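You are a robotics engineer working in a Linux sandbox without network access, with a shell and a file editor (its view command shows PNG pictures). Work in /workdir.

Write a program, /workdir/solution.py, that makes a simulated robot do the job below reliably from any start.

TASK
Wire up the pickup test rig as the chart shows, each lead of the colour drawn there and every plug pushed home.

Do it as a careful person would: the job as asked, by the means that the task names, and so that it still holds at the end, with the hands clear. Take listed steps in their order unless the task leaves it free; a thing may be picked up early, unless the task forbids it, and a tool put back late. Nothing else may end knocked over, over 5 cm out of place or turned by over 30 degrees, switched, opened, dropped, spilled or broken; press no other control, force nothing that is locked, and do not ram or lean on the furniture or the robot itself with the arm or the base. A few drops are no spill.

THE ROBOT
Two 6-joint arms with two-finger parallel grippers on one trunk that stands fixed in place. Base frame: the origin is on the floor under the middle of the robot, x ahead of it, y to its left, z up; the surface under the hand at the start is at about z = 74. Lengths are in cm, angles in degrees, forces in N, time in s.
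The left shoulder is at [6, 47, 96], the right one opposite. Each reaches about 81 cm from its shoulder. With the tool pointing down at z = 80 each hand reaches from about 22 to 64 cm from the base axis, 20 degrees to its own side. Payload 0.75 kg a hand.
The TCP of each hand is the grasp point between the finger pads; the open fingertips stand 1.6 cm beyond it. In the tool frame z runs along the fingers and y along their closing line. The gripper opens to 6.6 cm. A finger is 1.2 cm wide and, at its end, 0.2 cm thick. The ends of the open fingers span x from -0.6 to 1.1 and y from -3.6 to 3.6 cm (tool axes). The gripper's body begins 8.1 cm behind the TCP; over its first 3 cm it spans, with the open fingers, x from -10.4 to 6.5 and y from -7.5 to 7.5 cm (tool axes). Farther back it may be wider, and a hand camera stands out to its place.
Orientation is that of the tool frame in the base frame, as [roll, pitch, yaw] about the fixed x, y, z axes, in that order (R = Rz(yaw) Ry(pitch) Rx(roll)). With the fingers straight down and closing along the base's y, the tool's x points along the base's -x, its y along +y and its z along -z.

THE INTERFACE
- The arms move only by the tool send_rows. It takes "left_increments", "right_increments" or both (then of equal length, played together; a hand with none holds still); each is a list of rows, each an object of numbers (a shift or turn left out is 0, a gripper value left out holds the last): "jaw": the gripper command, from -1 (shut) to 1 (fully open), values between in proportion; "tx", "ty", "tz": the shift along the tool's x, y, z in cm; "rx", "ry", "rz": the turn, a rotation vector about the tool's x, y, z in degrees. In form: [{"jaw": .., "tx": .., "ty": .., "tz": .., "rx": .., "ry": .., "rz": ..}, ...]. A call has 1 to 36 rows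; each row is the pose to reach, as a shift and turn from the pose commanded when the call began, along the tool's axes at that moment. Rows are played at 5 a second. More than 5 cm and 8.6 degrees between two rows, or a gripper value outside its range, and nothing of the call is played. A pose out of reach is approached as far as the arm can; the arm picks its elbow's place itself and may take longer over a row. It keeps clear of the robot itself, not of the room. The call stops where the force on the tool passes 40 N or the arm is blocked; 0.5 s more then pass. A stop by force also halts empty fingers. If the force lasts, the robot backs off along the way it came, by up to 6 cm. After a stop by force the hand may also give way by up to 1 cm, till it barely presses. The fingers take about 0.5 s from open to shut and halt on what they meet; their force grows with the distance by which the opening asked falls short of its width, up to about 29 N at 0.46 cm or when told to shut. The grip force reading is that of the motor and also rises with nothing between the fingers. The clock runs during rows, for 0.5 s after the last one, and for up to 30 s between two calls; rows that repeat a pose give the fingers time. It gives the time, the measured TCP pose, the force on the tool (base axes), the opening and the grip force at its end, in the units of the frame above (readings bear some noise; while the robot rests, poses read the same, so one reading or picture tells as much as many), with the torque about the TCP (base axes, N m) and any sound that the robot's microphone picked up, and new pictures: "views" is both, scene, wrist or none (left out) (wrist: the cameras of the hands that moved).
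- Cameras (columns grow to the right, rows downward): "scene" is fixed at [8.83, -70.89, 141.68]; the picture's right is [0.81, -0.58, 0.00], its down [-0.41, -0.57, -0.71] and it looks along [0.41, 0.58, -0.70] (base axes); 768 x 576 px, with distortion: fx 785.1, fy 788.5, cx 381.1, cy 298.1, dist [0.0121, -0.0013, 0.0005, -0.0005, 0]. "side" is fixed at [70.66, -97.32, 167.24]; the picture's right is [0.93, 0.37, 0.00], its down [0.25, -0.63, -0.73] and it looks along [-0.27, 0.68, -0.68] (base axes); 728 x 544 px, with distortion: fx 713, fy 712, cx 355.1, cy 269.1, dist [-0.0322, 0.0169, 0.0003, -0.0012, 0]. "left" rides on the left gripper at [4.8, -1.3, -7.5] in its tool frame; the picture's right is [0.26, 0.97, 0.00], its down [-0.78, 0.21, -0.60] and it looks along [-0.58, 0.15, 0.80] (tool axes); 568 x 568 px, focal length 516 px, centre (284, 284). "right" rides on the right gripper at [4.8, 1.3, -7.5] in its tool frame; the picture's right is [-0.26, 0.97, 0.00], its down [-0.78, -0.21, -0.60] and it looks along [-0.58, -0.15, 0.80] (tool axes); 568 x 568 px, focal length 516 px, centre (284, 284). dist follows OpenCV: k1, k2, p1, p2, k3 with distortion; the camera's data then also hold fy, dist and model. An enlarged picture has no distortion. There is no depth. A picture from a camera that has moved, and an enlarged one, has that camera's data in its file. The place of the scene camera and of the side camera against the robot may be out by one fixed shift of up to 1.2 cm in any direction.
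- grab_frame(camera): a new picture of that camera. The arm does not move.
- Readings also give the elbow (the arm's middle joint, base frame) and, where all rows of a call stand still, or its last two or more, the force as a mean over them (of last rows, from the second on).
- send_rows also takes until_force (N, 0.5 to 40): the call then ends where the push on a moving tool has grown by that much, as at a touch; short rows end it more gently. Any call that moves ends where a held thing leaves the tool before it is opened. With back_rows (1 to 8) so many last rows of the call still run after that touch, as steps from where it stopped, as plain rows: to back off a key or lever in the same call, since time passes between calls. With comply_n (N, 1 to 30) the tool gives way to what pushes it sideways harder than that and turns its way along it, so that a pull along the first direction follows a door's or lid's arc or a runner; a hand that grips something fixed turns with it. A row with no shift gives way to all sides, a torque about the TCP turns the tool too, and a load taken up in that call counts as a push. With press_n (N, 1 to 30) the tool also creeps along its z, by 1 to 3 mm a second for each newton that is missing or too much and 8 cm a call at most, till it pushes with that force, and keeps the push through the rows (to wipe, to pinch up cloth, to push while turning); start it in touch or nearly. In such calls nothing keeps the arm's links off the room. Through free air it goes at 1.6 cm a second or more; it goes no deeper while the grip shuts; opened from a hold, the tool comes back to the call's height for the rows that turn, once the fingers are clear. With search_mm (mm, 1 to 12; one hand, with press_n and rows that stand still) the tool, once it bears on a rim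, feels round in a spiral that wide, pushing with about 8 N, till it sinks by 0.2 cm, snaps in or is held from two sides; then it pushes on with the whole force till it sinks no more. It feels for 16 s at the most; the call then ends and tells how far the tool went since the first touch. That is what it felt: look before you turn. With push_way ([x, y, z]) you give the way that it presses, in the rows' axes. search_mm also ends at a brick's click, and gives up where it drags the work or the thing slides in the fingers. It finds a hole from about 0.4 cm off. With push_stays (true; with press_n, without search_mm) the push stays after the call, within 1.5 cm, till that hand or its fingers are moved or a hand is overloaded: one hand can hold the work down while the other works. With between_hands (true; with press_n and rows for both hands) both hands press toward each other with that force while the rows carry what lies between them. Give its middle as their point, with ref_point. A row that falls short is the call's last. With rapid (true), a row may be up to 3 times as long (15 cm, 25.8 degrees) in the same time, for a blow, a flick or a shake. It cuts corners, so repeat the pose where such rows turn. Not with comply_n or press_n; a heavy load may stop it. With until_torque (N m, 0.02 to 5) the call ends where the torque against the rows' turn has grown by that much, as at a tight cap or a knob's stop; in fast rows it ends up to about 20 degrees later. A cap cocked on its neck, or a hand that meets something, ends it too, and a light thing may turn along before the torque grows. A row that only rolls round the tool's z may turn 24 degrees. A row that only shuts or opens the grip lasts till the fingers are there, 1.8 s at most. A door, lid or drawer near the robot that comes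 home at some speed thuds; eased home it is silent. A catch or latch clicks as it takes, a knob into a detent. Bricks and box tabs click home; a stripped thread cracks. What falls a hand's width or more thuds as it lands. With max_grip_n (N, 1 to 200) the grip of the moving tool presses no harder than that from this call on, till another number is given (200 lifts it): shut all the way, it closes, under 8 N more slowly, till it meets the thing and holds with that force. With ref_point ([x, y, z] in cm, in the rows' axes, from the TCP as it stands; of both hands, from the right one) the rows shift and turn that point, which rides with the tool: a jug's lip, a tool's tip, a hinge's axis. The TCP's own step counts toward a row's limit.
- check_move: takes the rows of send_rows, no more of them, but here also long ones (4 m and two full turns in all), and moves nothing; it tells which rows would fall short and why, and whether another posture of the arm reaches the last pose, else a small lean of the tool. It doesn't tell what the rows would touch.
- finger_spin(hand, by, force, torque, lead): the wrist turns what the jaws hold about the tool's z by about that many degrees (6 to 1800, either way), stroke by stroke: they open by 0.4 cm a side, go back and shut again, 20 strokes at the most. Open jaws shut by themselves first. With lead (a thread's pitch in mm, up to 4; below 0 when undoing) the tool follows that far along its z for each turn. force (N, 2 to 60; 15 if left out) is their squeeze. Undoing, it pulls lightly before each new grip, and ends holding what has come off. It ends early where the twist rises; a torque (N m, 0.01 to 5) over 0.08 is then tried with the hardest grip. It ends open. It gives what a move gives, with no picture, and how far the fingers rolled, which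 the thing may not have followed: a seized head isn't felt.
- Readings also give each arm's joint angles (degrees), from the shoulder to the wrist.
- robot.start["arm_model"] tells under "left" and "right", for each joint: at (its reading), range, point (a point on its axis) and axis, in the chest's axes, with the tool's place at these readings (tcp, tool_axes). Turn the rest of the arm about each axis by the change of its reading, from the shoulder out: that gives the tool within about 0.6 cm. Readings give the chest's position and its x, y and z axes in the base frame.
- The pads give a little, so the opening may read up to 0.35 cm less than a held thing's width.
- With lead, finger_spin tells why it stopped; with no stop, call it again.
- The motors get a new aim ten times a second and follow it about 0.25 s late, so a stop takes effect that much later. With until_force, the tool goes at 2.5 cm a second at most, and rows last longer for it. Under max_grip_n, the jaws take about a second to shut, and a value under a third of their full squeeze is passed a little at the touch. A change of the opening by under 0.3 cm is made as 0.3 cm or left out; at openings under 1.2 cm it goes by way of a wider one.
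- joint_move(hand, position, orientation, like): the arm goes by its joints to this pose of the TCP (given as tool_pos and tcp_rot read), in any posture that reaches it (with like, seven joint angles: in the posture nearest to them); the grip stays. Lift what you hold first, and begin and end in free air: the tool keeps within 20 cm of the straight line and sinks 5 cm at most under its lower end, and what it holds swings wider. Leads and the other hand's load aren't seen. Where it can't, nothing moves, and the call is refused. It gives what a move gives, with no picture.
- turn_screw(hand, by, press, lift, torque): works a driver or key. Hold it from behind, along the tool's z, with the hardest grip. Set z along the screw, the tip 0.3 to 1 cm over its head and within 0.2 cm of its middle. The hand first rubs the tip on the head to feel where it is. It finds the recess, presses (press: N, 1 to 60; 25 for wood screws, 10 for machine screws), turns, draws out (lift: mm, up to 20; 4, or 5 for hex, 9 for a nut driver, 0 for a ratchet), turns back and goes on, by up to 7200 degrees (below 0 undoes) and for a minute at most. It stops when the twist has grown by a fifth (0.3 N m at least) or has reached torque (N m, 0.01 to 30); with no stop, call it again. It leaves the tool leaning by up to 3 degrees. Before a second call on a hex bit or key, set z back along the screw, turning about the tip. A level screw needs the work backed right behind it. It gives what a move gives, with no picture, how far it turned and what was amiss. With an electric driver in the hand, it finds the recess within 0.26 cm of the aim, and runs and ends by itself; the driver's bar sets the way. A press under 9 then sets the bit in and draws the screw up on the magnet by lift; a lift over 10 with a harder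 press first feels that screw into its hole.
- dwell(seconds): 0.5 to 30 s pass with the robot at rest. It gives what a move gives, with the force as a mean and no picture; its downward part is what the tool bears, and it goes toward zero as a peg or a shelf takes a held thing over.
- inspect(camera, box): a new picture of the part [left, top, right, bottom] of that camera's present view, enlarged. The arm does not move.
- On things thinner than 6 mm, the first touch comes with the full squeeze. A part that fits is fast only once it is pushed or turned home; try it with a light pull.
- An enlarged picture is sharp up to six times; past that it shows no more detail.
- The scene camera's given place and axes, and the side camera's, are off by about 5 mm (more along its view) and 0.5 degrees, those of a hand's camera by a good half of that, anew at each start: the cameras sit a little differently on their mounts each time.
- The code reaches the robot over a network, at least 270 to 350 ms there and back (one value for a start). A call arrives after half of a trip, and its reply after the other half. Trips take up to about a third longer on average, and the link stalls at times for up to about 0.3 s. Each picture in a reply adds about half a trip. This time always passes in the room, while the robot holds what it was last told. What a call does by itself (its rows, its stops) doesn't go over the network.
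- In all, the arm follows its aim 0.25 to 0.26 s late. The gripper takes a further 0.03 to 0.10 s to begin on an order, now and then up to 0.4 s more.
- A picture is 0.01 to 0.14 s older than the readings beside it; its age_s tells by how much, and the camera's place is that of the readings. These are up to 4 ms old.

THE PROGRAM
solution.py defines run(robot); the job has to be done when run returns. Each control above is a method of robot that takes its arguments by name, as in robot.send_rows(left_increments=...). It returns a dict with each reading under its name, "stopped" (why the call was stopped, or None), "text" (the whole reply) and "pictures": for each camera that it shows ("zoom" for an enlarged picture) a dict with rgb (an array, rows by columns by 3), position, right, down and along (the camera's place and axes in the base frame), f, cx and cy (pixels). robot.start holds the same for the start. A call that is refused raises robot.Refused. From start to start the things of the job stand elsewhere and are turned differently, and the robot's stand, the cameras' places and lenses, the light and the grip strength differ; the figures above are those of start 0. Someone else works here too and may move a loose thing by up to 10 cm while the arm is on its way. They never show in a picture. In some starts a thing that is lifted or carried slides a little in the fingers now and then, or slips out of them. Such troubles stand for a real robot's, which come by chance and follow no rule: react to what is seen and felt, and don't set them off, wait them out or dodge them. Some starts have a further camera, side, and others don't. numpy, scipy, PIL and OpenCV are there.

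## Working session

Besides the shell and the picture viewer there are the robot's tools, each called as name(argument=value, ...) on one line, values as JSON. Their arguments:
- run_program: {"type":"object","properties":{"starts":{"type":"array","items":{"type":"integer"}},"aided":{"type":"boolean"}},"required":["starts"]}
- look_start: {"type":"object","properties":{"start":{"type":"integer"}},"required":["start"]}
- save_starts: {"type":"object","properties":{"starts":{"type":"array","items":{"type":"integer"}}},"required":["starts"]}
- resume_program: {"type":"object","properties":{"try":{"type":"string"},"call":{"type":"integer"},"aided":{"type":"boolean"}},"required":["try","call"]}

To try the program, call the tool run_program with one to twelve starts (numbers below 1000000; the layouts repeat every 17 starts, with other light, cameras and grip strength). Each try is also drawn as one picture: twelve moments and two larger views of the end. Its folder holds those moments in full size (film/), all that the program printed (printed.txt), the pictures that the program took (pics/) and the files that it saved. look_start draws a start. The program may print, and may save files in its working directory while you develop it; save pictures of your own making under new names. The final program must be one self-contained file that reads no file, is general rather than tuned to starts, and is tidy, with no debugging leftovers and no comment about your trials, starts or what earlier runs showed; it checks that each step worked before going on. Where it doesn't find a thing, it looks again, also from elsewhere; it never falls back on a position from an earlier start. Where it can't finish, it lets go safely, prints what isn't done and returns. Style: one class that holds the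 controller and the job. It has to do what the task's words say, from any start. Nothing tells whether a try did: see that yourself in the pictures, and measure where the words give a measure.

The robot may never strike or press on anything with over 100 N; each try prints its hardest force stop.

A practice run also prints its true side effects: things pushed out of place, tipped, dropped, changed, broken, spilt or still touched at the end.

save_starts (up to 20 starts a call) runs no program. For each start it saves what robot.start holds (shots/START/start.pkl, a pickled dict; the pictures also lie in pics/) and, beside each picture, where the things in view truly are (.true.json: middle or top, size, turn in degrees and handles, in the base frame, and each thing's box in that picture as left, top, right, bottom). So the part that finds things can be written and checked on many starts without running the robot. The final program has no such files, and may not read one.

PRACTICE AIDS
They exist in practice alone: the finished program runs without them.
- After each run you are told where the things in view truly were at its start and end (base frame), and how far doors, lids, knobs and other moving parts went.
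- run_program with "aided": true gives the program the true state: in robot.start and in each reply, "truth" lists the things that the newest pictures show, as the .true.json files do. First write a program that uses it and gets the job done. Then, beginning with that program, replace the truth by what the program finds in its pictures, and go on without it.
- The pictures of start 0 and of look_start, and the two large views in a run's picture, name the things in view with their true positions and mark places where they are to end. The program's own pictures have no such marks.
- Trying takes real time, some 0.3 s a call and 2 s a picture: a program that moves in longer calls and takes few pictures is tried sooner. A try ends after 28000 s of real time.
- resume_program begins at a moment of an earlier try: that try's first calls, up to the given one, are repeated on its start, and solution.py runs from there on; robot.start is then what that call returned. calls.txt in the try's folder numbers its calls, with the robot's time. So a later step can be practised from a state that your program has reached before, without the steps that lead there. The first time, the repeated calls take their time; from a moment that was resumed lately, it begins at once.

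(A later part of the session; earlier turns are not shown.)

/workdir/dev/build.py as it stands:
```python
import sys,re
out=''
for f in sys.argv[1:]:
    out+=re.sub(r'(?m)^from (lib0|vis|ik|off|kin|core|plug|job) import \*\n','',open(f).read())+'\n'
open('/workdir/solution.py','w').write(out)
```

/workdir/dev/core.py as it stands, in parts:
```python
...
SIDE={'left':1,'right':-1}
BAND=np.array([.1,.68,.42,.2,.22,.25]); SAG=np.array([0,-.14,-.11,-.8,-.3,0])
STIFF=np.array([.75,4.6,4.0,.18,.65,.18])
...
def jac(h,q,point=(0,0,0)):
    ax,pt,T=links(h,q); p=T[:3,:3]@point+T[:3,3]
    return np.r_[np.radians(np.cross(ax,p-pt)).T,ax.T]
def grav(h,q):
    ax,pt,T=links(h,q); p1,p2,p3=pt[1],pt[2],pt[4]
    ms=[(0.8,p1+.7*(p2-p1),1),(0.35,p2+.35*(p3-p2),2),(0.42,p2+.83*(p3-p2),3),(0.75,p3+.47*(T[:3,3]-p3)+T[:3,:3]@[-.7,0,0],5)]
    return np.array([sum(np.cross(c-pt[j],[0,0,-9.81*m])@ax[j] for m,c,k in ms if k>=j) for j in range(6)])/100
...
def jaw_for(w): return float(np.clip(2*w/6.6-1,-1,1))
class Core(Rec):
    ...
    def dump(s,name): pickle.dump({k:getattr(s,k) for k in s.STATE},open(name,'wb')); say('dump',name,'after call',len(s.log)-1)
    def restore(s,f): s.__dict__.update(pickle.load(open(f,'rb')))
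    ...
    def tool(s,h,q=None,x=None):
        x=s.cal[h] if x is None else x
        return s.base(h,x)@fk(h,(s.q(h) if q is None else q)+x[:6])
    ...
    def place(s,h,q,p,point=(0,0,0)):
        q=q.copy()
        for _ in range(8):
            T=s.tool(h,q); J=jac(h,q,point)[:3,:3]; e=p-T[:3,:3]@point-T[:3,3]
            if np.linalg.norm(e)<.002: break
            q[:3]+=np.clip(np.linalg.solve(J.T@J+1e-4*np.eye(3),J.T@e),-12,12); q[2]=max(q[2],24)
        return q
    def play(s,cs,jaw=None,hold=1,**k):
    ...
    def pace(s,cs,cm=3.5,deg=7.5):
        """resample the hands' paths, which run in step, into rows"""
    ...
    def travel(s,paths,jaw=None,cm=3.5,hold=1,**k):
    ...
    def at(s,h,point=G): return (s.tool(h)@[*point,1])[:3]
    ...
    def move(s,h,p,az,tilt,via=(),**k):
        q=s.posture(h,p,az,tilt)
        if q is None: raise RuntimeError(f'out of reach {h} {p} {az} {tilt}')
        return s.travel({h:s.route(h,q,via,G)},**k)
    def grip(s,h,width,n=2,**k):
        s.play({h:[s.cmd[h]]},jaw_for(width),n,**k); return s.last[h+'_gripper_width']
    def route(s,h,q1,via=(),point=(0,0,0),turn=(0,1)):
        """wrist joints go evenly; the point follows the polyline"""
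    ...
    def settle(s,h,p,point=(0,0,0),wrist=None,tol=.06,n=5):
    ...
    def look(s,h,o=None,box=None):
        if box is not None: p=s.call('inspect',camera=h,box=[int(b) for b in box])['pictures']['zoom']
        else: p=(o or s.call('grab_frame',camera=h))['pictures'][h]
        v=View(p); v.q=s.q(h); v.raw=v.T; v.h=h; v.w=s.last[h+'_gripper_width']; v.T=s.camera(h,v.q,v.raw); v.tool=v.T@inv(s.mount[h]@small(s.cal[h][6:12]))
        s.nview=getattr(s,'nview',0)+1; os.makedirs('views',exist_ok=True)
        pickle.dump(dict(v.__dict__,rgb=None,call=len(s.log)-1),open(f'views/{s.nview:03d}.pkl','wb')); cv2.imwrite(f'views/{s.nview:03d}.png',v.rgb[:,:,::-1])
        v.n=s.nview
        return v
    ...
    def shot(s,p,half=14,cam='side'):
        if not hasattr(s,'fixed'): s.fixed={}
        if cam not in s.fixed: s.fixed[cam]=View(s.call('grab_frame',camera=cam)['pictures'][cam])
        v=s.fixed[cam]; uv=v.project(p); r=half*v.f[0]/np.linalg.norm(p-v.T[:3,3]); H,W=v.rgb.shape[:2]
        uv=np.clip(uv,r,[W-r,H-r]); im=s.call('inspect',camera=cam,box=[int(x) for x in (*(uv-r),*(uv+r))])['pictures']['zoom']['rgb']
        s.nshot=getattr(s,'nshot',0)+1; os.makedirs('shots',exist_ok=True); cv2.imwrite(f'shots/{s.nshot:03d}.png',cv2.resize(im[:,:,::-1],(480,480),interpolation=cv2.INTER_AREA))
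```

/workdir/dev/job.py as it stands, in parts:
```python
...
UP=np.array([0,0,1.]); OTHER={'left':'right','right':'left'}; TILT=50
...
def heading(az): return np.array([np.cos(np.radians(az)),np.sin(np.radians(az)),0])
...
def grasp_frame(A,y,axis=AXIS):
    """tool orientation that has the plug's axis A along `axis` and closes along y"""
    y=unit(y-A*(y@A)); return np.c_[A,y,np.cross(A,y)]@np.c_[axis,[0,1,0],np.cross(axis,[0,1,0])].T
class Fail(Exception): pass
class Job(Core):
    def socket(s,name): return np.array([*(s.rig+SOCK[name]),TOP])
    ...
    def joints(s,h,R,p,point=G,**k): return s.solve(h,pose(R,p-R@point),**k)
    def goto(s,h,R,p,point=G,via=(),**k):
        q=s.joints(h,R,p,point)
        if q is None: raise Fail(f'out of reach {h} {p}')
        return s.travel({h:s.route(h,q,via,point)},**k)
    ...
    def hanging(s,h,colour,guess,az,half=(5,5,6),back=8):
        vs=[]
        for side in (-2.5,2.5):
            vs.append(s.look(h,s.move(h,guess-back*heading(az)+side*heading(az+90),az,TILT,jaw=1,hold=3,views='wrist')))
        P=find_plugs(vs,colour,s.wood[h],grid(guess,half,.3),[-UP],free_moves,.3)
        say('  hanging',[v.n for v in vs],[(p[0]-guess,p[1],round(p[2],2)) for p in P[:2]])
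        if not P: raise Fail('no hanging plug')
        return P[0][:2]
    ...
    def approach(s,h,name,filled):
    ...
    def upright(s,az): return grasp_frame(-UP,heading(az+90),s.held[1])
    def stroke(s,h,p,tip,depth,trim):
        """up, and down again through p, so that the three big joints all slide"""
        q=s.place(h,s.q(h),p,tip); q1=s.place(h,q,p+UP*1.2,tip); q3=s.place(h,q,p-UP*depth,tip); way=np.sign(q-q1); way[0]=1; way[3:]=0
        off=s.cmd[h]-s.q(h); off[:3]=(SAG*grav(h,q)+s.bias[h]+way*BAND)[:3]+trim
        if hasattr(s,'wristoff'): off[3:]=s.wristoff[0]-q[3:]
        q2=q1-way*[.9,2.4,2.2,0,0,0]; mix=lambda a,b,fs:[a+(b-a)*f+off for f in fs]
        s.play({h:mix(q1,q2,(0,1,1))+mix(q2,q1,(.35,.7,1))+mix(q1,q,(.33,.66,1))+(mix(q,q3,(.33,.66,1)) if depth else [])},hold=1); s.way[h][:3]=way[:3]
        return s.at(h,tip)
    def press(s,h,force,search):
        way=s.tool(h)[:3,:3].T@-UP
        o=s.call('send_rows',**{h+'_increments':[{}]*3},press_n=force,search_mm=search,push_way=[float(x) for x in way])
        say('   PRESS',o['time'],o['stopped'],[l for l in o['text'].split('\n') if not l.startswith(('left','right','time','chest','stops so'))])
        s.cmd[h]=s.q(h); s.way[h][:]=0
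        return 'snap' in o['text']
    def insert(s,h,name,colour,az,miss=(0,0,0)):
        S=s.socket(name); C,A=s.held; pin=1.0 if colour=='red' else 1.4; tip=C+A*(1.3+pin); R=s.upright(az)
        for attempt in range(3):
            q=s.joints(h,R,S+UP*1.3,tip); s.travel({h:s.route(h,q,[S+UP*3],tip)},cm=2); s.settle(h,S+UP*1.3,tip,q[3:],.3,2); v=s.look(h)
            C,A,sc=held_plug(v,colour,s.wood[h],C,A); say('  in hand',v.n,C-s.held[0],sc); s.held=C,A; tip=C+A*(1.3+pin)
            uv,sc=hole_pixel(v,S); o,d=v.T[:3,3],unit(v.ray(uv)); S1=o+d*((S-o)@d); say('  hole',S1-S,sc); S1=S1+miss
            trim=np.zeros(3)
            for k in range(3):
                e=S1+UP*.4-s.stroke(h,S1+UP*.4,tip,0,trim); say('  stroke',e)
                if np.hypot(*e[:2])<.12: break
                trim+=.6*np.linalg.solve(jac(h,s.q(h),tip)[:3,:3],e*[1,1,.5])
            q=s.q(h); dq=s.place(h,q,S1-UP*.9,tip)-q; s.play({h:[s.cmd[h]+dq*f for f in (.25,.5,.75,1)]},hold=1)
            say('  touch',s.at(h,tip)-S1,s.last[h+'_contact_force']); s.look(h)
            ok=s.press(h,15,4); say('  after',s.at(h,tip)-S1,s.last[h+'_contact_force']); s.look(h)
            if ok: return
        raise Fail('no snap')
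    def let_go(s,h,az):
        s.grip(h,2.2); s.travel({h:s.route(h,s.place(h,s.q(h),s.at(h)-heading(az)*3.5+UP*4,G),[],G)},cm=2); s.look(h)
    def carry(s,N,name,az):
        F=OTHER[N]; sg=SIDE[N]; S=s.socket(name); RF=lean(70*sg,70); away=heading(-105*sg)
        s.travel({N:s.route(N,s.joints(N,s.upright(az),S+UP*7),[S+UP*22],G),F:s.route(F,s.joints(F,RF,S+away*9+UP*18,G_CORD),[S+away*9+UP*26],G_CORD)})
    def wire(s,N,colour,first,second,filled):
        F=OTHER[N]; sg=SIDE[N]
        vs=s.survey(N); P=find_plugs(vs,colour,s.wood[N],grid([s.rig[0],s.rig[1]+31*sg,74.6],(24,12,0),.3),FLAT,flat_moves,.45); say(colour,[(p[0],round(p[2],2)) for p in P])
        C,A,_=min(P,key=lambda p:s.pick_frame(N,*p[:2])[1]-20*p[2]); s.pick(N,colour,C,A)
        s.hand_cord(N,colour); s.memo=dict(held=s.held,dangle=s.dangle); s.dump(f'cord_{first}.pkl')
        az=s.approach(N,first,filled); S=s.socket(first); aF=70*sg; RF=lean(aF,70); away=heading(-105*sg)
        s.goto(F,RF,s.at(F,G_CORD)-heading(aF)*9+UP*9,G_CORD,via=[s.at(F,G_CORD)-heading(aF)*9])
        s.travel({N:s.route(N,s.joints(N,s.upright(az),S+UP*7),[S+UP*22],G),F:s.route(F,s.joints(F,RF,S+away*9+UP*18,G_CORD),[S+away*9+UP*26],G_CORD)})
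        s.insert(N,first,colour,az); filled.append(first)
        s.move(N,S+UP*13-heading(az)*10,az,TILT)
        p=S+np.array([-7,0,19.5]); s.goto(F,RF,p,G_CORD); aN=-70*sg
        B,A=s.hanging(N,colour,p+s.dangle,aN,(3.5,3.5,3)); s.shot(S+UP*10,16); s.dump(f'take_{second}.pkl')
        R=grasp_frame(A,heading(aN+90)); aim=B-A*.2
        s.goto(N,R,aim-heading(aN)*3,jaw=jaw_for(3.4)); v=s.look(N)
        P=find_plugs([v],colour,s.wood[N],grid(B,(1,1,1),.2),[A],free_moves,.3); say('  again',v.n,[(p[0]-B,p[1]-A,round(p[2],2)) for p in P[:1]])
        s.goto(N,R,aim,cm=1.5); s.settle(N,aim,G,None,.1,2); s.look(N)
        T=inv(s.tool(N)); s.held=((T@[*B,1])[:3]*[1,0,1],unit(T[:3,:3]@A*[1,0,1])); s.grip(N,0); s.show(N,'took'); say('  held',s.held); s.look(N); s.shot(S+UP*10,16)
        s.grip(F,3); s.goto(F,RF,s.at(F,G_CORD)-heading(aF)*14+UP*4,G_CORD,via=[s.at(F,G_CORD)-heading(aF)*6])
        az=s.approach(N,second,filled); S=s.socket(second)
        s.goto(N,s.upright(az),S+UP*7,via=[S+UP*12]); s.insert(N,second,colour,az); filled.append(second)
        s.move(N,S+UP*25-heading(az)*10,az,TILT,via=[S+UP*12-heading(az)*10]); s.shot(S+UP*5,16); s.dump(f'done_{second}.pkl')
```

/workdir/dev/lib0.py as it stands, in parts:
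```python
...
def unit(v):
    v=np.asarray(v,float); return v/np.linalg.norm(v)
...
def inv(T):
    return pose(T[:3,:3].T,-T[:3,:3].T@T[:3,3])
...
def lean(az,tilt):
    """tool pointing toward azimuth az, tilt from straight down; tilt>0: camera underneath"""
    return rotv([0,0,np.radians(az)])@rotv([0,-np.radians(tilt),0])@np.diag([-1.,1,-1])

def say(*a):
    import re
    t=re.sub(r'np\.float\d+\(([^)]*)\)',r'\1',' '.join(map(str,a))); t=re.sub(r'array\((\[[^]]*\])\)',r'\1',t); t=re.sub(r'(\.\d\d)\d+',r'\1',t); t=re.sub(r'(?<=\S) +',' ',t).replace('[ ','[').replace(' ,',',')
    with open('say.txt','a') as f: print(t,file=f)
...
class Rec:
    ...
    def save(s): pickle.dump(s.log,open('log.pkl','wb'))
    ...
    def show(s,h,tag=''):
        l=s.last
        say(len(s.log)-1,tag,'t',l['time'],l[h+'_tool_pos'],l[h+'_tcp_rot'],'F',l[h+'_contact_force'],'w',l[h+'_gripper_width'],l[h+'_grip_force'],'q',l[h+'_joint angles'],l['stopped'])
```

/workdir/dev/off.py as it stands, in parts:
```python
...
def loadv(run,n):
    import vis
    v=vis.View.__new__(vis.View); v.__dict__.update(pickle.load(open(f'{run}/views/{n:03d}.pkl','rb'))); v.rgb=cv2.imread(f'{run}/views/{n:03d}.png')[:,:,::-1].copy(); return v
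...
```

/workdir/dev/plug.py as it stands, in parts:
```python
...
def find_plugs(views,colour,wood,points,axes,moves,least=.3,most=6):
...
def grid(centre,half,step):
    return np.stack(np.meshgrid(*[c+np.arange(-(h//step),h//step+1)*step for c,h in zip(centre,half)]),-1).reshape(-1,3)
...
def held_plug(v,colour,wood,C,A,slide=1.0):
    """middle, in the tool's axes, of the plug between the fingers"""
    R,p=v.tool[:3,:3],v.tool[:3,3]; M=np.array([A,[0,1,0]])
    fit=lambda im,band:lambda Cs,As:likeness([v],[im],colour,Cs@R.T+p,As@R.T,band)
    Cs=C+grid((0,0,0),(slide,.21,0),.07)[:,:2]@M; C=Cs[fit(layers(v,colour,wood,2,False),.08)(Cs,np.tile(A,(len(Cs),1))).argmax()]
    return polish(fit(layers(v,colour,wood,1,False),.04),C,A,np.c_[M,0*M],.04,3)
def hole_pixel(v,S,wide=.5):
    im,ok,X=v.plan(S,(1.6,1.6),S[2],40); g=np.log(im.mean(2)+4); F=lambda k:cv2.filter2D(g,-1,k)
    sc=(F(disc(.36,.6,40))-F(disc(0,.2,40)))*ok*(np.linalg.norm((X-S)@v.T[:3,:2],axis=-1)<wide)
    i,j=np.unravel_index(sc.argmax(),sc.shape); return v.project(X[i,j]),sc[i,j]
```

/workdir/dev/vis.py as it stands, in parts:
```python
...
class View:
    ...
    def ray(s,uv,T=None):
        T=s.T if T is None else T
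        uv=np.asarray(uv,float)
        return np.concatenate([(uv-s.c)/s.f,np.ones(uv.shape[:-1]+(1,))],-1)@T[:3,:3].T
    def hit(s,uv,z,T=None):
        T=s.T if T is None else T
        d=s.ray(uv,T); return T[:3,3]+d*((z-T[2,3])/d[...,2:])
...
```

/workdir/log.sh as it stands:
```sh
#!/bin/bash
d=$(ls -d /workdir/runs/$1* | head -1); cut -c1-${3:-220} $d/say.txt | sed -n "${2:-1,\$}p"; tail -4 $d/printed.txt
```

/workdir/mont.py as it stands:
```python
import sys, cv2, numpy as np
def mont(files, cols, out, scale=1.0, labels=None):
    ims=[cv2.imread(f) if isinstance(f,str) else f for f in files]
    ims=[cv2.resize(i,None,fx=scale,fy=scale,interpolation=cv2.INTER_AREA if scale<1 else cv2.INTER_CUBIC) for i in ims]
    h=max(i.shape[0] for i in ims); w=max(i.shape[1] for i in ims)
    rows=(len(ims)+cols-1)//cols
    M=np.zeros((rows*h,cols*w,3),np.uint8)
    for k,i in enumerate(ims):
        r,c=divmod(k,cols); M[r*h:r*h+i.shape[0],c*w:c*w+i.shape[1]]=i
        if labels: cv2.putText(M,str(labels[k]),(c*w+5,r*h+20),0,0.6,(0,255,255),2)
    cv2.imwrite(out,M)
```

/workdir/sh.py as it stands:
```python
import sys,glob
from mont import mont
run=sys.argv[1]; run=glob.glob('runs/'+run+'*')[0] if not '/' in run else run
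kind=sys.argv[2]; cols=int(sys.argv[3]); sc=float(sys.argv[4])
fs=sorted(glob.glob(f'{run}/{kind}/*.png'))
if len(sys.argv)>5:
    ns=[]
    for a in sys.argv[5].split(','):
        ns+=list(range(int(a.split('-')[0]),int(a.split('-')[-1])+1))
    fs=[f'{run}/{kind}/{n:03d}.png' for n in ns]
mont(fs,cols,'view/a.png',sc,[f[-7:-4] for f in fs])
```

View /workdir/view/a.png

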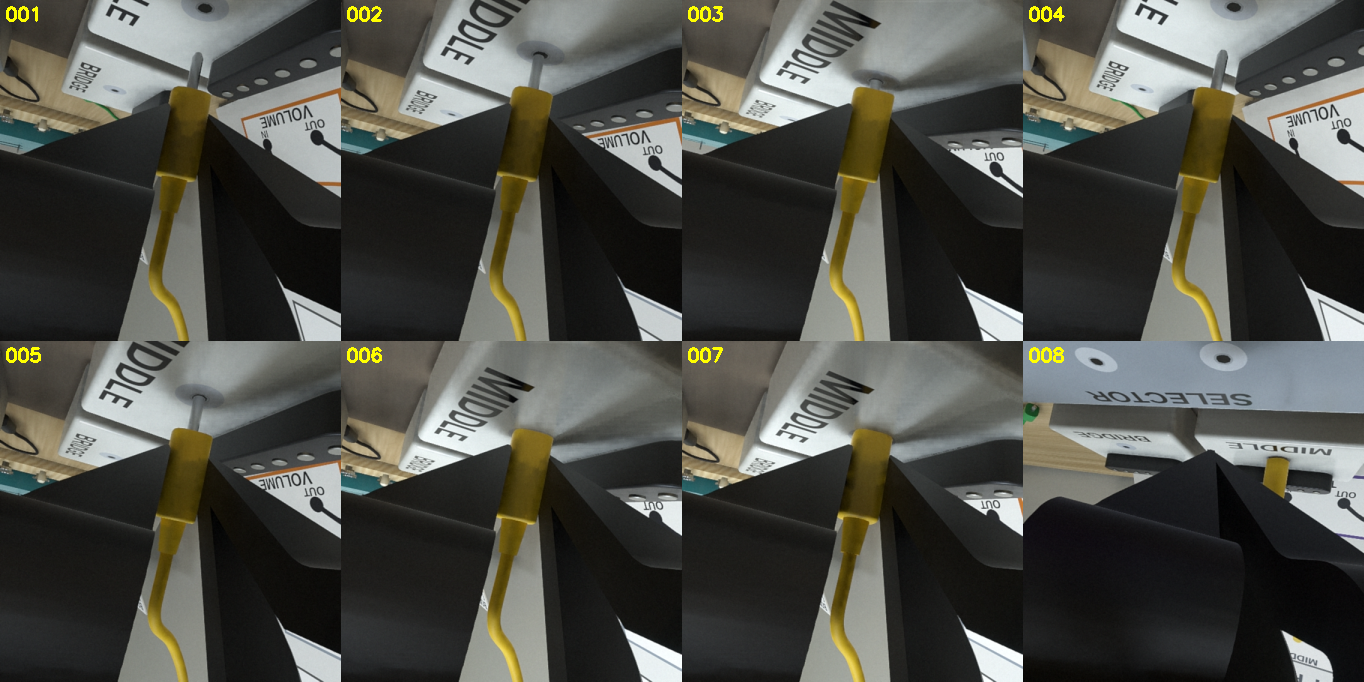

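```bash
cd /workdir/dev && python3 - <<'EOF'
s=open('job.py').read()
s=s.replace('''            ok=s.press(h,15,4); say('  after',s.at(h,tip)-S1,s.last[h+'_contact_force']); s.look(h)
            if ok: return
''','''            for force in (19,23,27):
                ok=s.press(h,force,4); say('  after',s.at(h,tip)-S1,s.last[h+'_contact_force'])
                if ok or s.at(h,tip)[2]>S1[2]-.6: break
            s.look(h)
            if ok: return
''')
i=s.index('        az=s.approach(N,first,filled)')
s=s[:i]+'''        s.rest(N,colour,first,second,filled)
    def rest(s,N,colour,first,second,filled):
        F=OTHER[N]; sg=SIDE[N]
        az=s.approach(N,first,filled); S=s.socket(first); aF=70*sg; RF=lean(aF,70); away=heading(-105*sg)
        s.goto(F,RF,s.at(F,G_CORD)-heading(aF)*9+UP*9,G_CORD,via=[s.at(F,G_CORD)-heading(aF)*9])
        s.carry(N,first,az)
        s.insert(N,first,colour,az); filled.append(first); s.let_go(N,az)
        s.move(N,S+UP*13-heading(az)*10,az,TILT)
        p=S+np.array([-7,0,19.5]); s.goto(F,RF,p,G_CORD); aN=-70*sg; s.shot(S+UP*10,16)
        B,A=s.hanging(N,colour,p+s.dangle,aN,(3.5,3.5,3)); s.shot(S+UP*10,16); s.dump(f'take_{second}.pkl')
        R=grasp_frame(A,heading(aN+90)); aim=B-A*.2
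        s.goto(N,R,aim-heading(aN)*3,jaw=jaw_for(3.4)); v=s.look(N)
        P=find_plugs([v],colour,s.wood[N],grid(B,(1,1,1),.2),[A],free_moves,.3); say('  again',v.n,[(p[0]-B,p[1]-A,round(p[2],2)) for p in P[:1]])
        s.goto(N,R,aim,cm=1.5); s.settle(N,aim,G,None,.1,2); s.look(N)
        T=inv(s.tool(N)); s.held=((T@[*B,1])[:3]*[1,0,1],unit(T[:3,:3]@A*[1,0,1])); s.grip(N,0); s.show(N,'took'); say('  held',s.held); s.look(N); s.shot(S+UP*10,16)
        s.grip(F,3); s.goto(F,RF,s.at(F,G_CORD)-heading(aF)*14+UP*4,G_CORD,via=[s.at(F,G_CORD)-heading(aF)*6])
        az=s.approach(N,second,filled); S=s.socket(second)
        s.goto(N,s.upright(az),S+UP*7,via=[S+UP*12]); s.shot(S+UP*5,16); s.insert(N,second,colour,az); filled.append(second); s.let_go(N,az)
        s.move(N,S+UP*25-heading(az)*10,az,TILT,via=[S+UP*12-heading(az)*10]); s.shot(S+UP*5,16); s.dump(f'done_{second}.pkl')
'''
open('job.py','w').write(s)
EOF
cat > e14.py <<'EOF'
def run(robot):
    s=Job(robot); s.restore('/workdir/runs/013_start0/cord_pM.pkl'); s.held=s.memo['held']; s.dangle=s.memo['dangle']; filled=[]
    try:
        s.rest('left','yellow','pM','sM',filled)
        s.wire('left','blue','sN','pN',filled)
    except Fail as e: say('FAIL',e)
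    s.save()
EOF
python3 build.py lib0.py ik.py vis.py plug.py core.py job.py e14.py
```

```text
(no output)
```

resume_program(try="013_start0", call=48)

```text
start 0: the program ran to its end; ended at 448 s after 82 calls; force stops 0; side effects: tr middle lead a is still touched; picture: runs/017_start0/film.png
truly, at the start (base frame, cm): blue lead middle [56.1, 25.7, 74.3]; blue plug middle [57.3, 16.3, 74.6], turned 131.0 degrees; blue plug middle [53.3, 16.6, 74.6], turned 42.0 degrees; yellow lead middle [49.8, 27.4, 74.3]; yellow plug middle [48.3, 18.0, 74.6], turned 95.0 degrees; yellow plug middle [44.5, 19.4, 74.6], turned 102.0 degrees; red lead middle [38.0, 26.2, 74.3]; red plug middle [38.4, 16.9, 74.6], turned 130.0 degrees; red plug middle [34.5, 17.6, 74.6], turned 126.0 degrees; black lead middle [24.3, 25.5, 74.3]; black plug middle [26.7, 16.2, 74.6], turned 141.0 degrees; black plug middle [22.7, 16.1, 74.6], turned 122.0 degrees; green lead middle [58.6, -40.0, 74.3]; green plug middle [54.9, -31.2, 74.6], turned 82.0 degrees; green plug middle [51.7, -33.5, 74.6], turned 170.0 degrees; black lead middle [44.2, -41.9, 74.3]
truly, at the end (base frame, cm): blue lead middle [56.1, 25.7, 74.3]; blue plug middle [57.3, 16.3, 74.6], turned 131.0 degrees; blue plug middle [53.3, 16.6, 74.6], turned 46.0 degrees; yellow lead middle [48.7, -12.1, 83.8]; yellow plug middle [38.6, -7.4, 79.6], turned 154.0 degrees; yellow plug middle [51.7, -6.5, 79.3], turned 105.0 degrees; red lead middle [38.0, 26.2, 74.3]; red plug middle [38.4, 16.9, 74.6], turned 130.0 degrees; red plug middle [34.5, 17.6, 74.6], turned 126.0 degrees; black lead middle [24.3, 25.5, 74.3]; black plug middle [26.7, 16.2, 74.6], turned 141.0 degrees; black plug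 middle [22.7, 16.1, 74.6], turned 122.0 degrees; green lead middle [58.6, -40.0, 74.3]; green plug middle [54.9, -31.2, 74.6], turned 82.0 degrees; green plug middle [51.7, -33.5, 74.6], turned 170.0 degrees; black lead middle [44.2, -41.9, 74.3]
```

```bash
/workdir/log.sh 017; cd /workdir; python3 sh.py 017 shots 4 0.8
```

```text
  approach pM (29.01, -74.73, 2, [41.23, 60.06, 54.54, 55.88, 32.15, -70.02])
  settle [0.14]
  in hand 1 [0.02 -0.03 0.01] 0.60
  hole [-0.07 -0.03 -0. ] 1.10
  stroke [-0.18 -0.07 0.02]
  stroke [-0.02 -0.28 0.31]
  stroke [0.14 0.11 0.05]
  touch [-0.05 -0.26 -0.16] [-6.7, 7.3, 7.6]
   PRESS 182.9 None ['the left tool went since the first touch: [0.1, -0.03, -0.07]']
  after [0.11 -0.41 -0.25] [0.0, 1.4, 11.6]
  settle [0.93, 0.73, 0.2]
  in hand 4 [-0.02 0.01 -0.01] 0.62
  hole [-0.08 -0.04 0.01] 1.12
  stroke [-0.19 -0.02 -0.62]
  stroke [0.02 -0.06 -0.35]
  touch [0.17 -0.07 -0.47] [-4.1, 4.4, 3.0]
   PRESS 207.9 stopped in row 3 (left hand): it sank and bears again, or is held from two sides; the commanded pose is now the measured one ['the left tool went since the first touch: [0.03, -0.05, -0.44]', 'stopped in r
  after [0.21 -0.2 -1.03] [-6.5, 4.1, 0.9]
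   PRESS 215.2 stopped in row 3 (left hand): it sank and bears again, or is held from two sides; the commanded pose is now the measured one ['the left tool went since the first touch: [-0.09, 0.14, -0.64]', 'heard: snap'
  after [0.19 -0.15 -1.66] [-3.2, 4.3, 2.5]
  hanging [8, 9] [([0.24, -0.66, 0.12], [-0.06, -0.19, -0.98], 0.71), ([0.69, -1.94, -0.15], [-0.14, 0.24, -0.96], 0.46)]
dump take_sM.pkl after call 32
  again 10 [([0.2, -0.2, 0.22], [-0., 0.01, -0. ], 0.69)]
  settle [0.63, 0.22, 0.14]
39 took t 244.3 [45.53, -5.29, 92.05] [-159.8, 58.3, 128.3] F [-3.2, 2.2, 0.9] w 1.12 29.3 q [45.4, 38.4, 0.0, 79.3, 78.7, 26.1, -81.2] None
  held ([0.29, 0., 1.22], [0.77, -0., 0.64])
  approach sM (28.63, -27.64, 2, [64.86, 50.43, 74.42, -65.69, 31.38, 93.24])
  settle [0.63, 0.59, 0.22]
  in hand 13 [-0.3 0.02 -0.25] 0.63
  hole [-0.05 -0.11 -0.02] 1.10
  stroke [-0. 0.07 -0.07]
  touch [0.04 -0.14 -0.28] [-3.9, 9.0, 5.9]
   PRESS 281.2 None ['the left tool went since the first touch: [-0.32, 0.04, -0.46]']
  after [-0.2 -0.18 -0.74] [-0.7, 2.2, 10.2]
   PRESS 291.7 stopped in row 3 (left hand): it sank and bears again, or is held from two sides; the commanded pose is now the measured one ['the left tool went since the first touch: [0.04, -0.02, -0.94]', 'stopped in r
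  after [-0.09 -0.27 -1.67] [-0.6, 1.1, 1.8]
   PRESS 309.6 None ['the left tool went since the first touch: [-0.12, 0.46, -0.01]']
  after [-0.01 -0.07 -1.66] [-7.2, 8.5, 14.8]
  settle [2.57, 0.65, 0.39]
  in hand 16 [-0.17 0.07 -0.14] 0.28
  hole [-0.05 -0.13 -0. ] 1.10
  stroke [-0.37 -0.11 -0.31]
  stroke [-0.07 -0.14 -0.21]
  stroke [-0.11 -0.33 -0.05]
  touch [0.04 0. -0.88] [-2.8, 6.2, 2.6]
   PRESS 345.5 None ['the left tool went since the first touch: [-0.01, 0.08, -0.03]']
  after [0.17 -0.24 -1.46] [0.6, -0.8, 11.0]
   PRESS 362.6 None ['the left tool went since the first touch: [0.0, 0.07, 0.0]']
  after [0.17 -0.16 -1.44] [2.0, -1.6, 10.6]
   PRESS 379.7 None ['the left tool went since the first touch: [-0.66, 0.14, -0.01]']
  after [-0.47 0. -1.45] [1.5, 6.9, 12.7]
  settle [3.57, 0.7, 0.54]
  in hand 19 [-0.18 -0.08 -0.15] 0.22
  hole [-0.04 -0.1 -0.01] 0.74
  stroke [0.54 0.45 -0.38]
  stroke [0.42 0.16 -0.2 ]
  stroke [0.07 0.06 -0.14]
  touch [-0.05 -0.06 -0.98] [-2.2, 7.4, 1.6]
   PRESS 415.8 None ['the left tool went since the first touch: [-0.42, 0.15, -0.03]']
  after [-0.26 -0.2 -1.2 ] [-2.1, 10.2, 15.1]
   PRESS 430.0 None ['the left tool went since the first touch: [-0.81, 0.4, -0.01]']
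  after [-1.04 0.13 -1.18] [0.1, 3.2, 14.8]
   PRESS 447.1 None ['the left tool went since the first touch: [-1.1, 0.12, 0.01]']
  after [-2.19 0.34 -1.2 ] [7.3, -6.7, 6.4]
FAIL no snap
```

View /workdir/view/a.png

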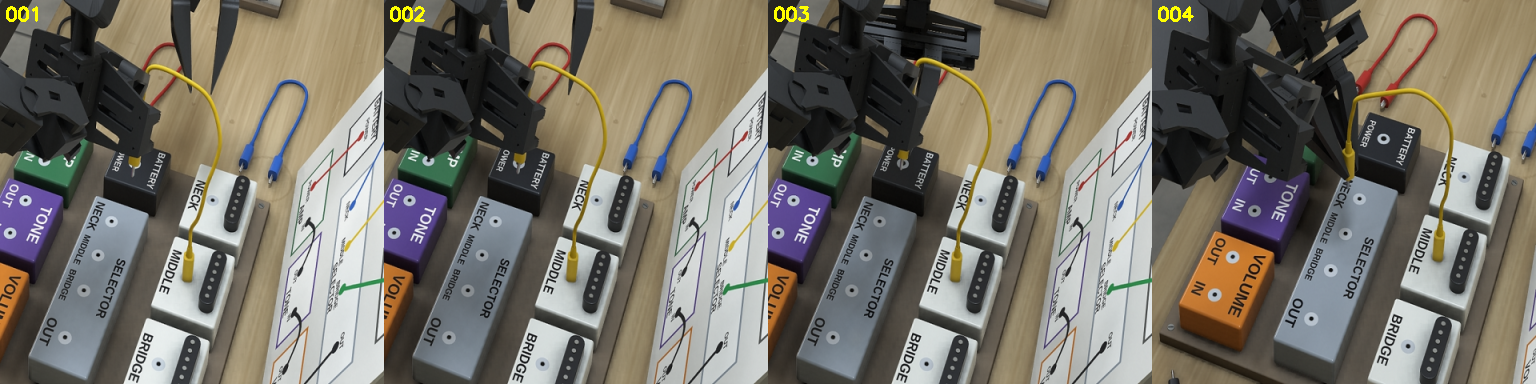

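```bash
cd /workdir; python3 sh.py 017 views 4 0.7 1-3,5,10-17
```

```text
(no output)
```

View /workdir/view/a.png

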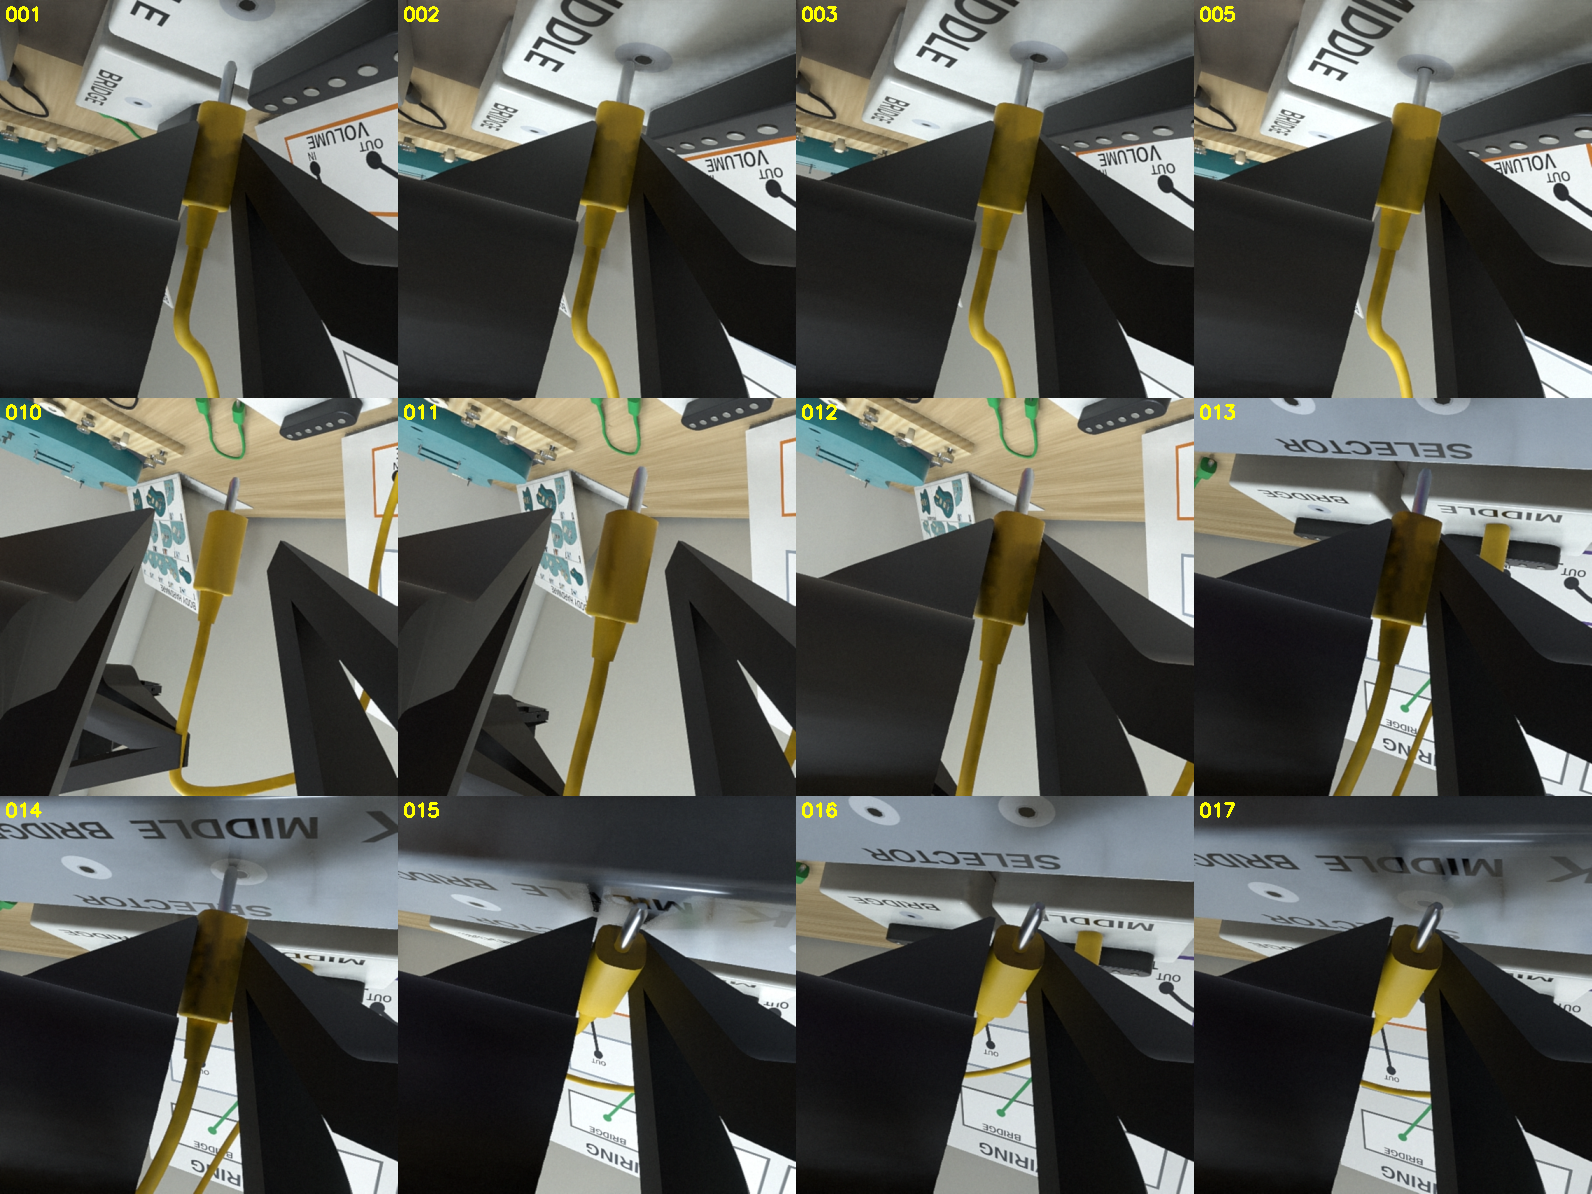

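```bash
cd /workdir/dev && python3 - <<'EOF'
s=open('job.py').read()
i=s.index('    def stroke('); j=s.index('    def press(')
s=s[:i]+'''    def give(s,h,q,tip):
        """joint offsets, for each newton, that make the tip push straight down"""
        return jac(h,q,tip)[:3].T@-UP*np.degrees(1)/100/STIFF
    def stroke(s,h,p,tip,wrist,trim,force=4):
        """up, and down again onto p, so that the three big joints all slide"""
        q=s.place(h,np.r_[s.q(h)[:3],wrist[0]],p,tip); q1=s.place(h,q,p+UP*1.2,tip); q3=s.place(h,q,p-UP*.6,tip); way=np.sign(q-q1); way[0]=1; way[3:]=0
        off=np.r_[(SAG*grav(h,q)+s.bias[h]+way*BAND)[:3]+trim,wrist[1]-wrist[0]]
        q2=q1-way*[.9,2.4,2.2,0,0,0]; mix=lambda a,b,fs:[a+(b-a)*f+off for f in fs]; q4=q3+s.give(h,q,tip)*force
        rise=[(s.cmd[h]+q1+off)/2+(q1-q)*.7,q1+off+(q1-q)*.7]
        s.play({h:rise+mix(q1,q2,(1,1))+mix(q2,q1,(.35,.7,1))+mix(q1,q,(.33,.66,1))+mix(q,q3,(.5,1))+mix(q3,q4,(.5,1))},hold=1); s.way[h][:3]=way[:3]
        return s.at(h,tip)
'''+s[j:]
i=s.index('    def insert('); j=s.index('    def let_go(')
s=s[:i]+'''    def insert(s,h,name,colour,az):
        S=s.socket(name); C,A=s.held; pin=1.0 if colour=='red' else 1.4; tip=C+A*(1.3+pin); R=s.upright(az)
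        q=s.joints(h,R,S+UP*1.3,tip); s.travel({h:s.route(h,q,[S+UP*3],tip)},cm=2); s.settle(h,S+UP*1.3,tip,q[3:],.4,1); v=s.look(h)
        C,A,sc=held_plug(v,colour,s.wood[h],C,A); say('  in hand',v.n,C-s.held[0],sc); s.held=C,A; tip=C+A*(1.3+pin)
        uv,sc=hole_pixel(v,S); o,d=v.T[:3,3],unit(v.ray(uv)); S1=o+d*((S-o)@d); say('  hole',S1-S,sc)
        wrist=s.q(h)[3:],s.cmd[h][3:].copy(); along=unit(d*[1,1,0]); across=np.cross(UP,along); trim=np.zeros(3)
        aim=S1+across*.9*SIDE[h]; P=s.stroke(h,aim,tip,wrist,trim); v=s.look(h); errs=[aim-P]
        uv,sc=hole_pixel(v,S1); H=v.hit(uv,P[2]); loc=lambda e:np.array([e@along,e@across,e[2]]); say('  ref',v.n,'stroke err',loc(aim-P),'hole',loc(H-S1),sc)
        cells=grid((0,0,0),(.8,.5,0),.04); odds=np.exp(-.5*((cells[:,0]/.17)**2+(cells[:,1]/.08)**2)); cells=H+cells[:,:1]*along+cells[:,1:2]*across
        near=np.exp(-.5*(np.linalg.norm(cells[:,None]-cells,axis=2)/.14)**2); shift=errs[0]*[1,1,0]*.5
        for k in range(10):
            aim=cells[(near@odds).argmax()]; P=s.stroke(h,aim+shift,tip,wrist,trim); say('  try',loc(aim-H)[:2],'got',loc(P-H),s.last[h+'_contact_force']); s.look(h)
            if P[2]<H[2]-.25: break
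            odds*=np.where(np.linalg.norm((cells-P)[:,:2],axis=1)<.16,.1,1); shift=shift+(aim-P)*[1,1,0]*max(.35,1/(k+3))
        else: raise Fail('no entry')
        q=s.q(h); seat=s.place(h,q,P*[1,1,0]+UP*(H[2]-pin),tip); give=s.give(h,seat,tip); rest=s.cmd[h]-q-4*give; say('  give per 10 N',give*10)
        for f in (8,12,16,20,24,28):
            c=seat+rest+give*f; o=s.play({h:[(s.cmd[h]+c)/2,c]},hold=1); say('  push',f,loc(s.at(h,tip)-H),s.last[h+'_contact_force'],s.q(h)-seat)
            if 'snap' in o['text'] or o['cut']: break
        s.look(h); q=s.q(h); s.way[h][:]=0; s.play(s.pace({h:[q+SAG*grav(h,q)]})); s.show(h,'eased'); s.look(h)
        if 'snap' not in o['text']: raise Fail('no snap')
'''+s[j:]
s=s.replace("say('  again',v.n,[(p[0]-B,p[1]-A,round(p[2],2)) for p in P[:1]])\n","say('  again',v.n,[(p[0]-B,p[1]-A,round(p[2],2)) for p in P[:1]])\n        B,A=P[0][:2]; aim=B-A*.2\n")
open('job.py','w').write(s)
EOF
python3 build.py lib0.py ik.py vis.py plug.py core.py job.py e14.py
```

```text
(no output)
```

resume_program(try="013_start0", call=48)

```text
start 0: the program ran to its end; ended at 204 s after 26 calls; force stops 0; side effects: tr middle lead b is still touched; tr middle lead is still touched; picture: runs/018_start0/film.png
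truly, at the start (base frame, cm): blue lead middle [56.1, 25.7, 74.3]; blue plug middle [57.3, 16.3, 74.6], turned 131.0 degrees; blue plug middle [53.3, 16.6, 74.6], turned 42.0 degrees; yellow lead middle [49.8, 27.4, 74.3]; yellow plug middle [48.3, 18.0, 74.6], turned 95.0 degrees; yellow plug middle [44.5, 19.4, 74.6], turned 102.0 degrees; red lead middle [38.0, 26.2, 74.3]; red plug middle [38.4, 16.9, 74.6], turned 130.0 degrees; red plug middle [34.5, 17.6, 74.6], turned 126.0 degrees; black lead middle [24.3, 25.5, 74.3]; black plug middle [26.7, 16.2, 74.6], turned 141.0 degrees; black plug middle [22.7, 16.1, 74.6], turned 122.0 degrees; green lead middle [58.6, -40.0, 74.3]; green plug middle [54.9, -31.2, 74.6], turned 82.0 degrees; green plug middle [51.7, -33.5, 74.6], turned 170.0 degrees; black lead middle [44.2, -41.9, 74.3]
truly, at the end (base frame, cm): blue lead middle [56.1, 25.7, 74.3]; blue plug middle [57.3, 16.3, 74.6], turned 131.0 degrees; blue plug middle [53.3, 16.6, 74.6], turned 46.0 degrees; yellow lead middle [53.2, -11.1, 91.7]; yellow plug middle [49.3, -15.4, 88.1], turned 121.0 degrees; yellow plug middle [51.6, -7.3, 80.7], turned 104.0 degrees; red lead middle [38.0, 26.2, 74.3]; red plug middle [38.4, 16.9, 74.6], turned 130.0 degrees; red plug middle [34.5, 17.6, 74.6], turned 126.0 degrees; black lead middle [24.3, 25.5, 74.3]; black plug middle [26.7, 16.2, 74.6], turned 141.0 degrees; black plug middle [22.7, 16.1, 74.6], turned 122.0 degrees; green lead middle [58.6, -40.0, 74.3]; green plug middle [54.9, -31.2, 74.6], turned 82.0 degrees; green plug middle [51.7, -33.5, 74.6], turned 170.0 degrees; black lead middle [44.2, -41.9, 74.3]
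```

```bash
/workdir/log.sh 018; cd /workdir; python3 sh.py 018 shots 4 0.8
```

```text
  approach pM (29.01, -74.73, 2, [41.23, 60.06, 54.54, 55.88, 32.15, -70.02])
  settle [0.1]
  in hand 1 [0.01 -0.03 0.01] 0.59
  hole [-0.07 -0.02 -0.01] 1.15
  ref 2 stroke err [-0.11 -0.16 0.17] hole [0.34 -0.03 -0.17] 1.09
  try [0. 0.] got [0.07 0.19 -0.01] [0.3, 0.8, 10.7]
  try [-0.04 0. ] got [0.04 0.15 0.01] [-7.8, 7.0, 10.8]
  try [-0.04 -0.04] got [-0.03 0.04 0.02] [-6.9, 5.2, 11.5]
  try [0.16 -0.04] got [0.2 0.06 -0.01] [-8.9, 7.9, 12.0]
  try [-0.2 -0.04] got [-0.28 0.13 -0.08] [-5.3, 6.6, 13.4]
  try [-0.08 -0.08] got [-0.03 -0.05 0.02] [-5.6, 4.7, 12.5]
  try [-0.24 -0.08] got [-0.27 0.06 -0.04] [-5.3, 6.4, 11.6]
  try [0.2 -0.08] got [0.26 -0.2 -0.03] [-3.4, 2.7, 9.8]
  try [-0.2 -0.12] got [-0.21 -0.11 -0. ] [-7.3, 7.7, 13.0]
  try [0.24 -0.04] got [0.34 -0.22 -0.03] [-1.9, 2.3, 9.7]
FAIL no entryTraceback (most recent call last):
  File "/workdir/sh.py", line 11, in <module>
    mont(fs,cols,'view/a.png',sc,[f[-7:-4] for f in fs])
    ~~~~^^^^^^^^^^^^^^^^^^^^^^^^^^^^^^^^^^^^^^^^^^^^^^^^
  File "/workdir/mont.py", line 5, in mont
    h=max(i.shape[0] for i in ims); w=max(i.shape[1] for i in ims)
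ValueError: max() iterable argument is empty
```

```bash
cd /workdir/dev; cat > m13.py <<'EOF'
from off import *
from plug import *
run=glob.glob('/workdir/runs/'+sys.argv[1]+'*')[0]; ims=[]
for n in eval(sys.argv[2]):
    v=loadv(run,n); im=v.rgb[20:200,240:420]; ims.append(cv2.resize(im,None,fx=2,fy=2,interpolation=cv2.INTER_CUBIC)[:,:,::-1].copy())
mont(ims,4,'/workdir/view/a.png',1,list(eval(sys.argv[2])))
EOF
python3 m13.py 018 'range(1,13)'
```

```text
(no output)
```

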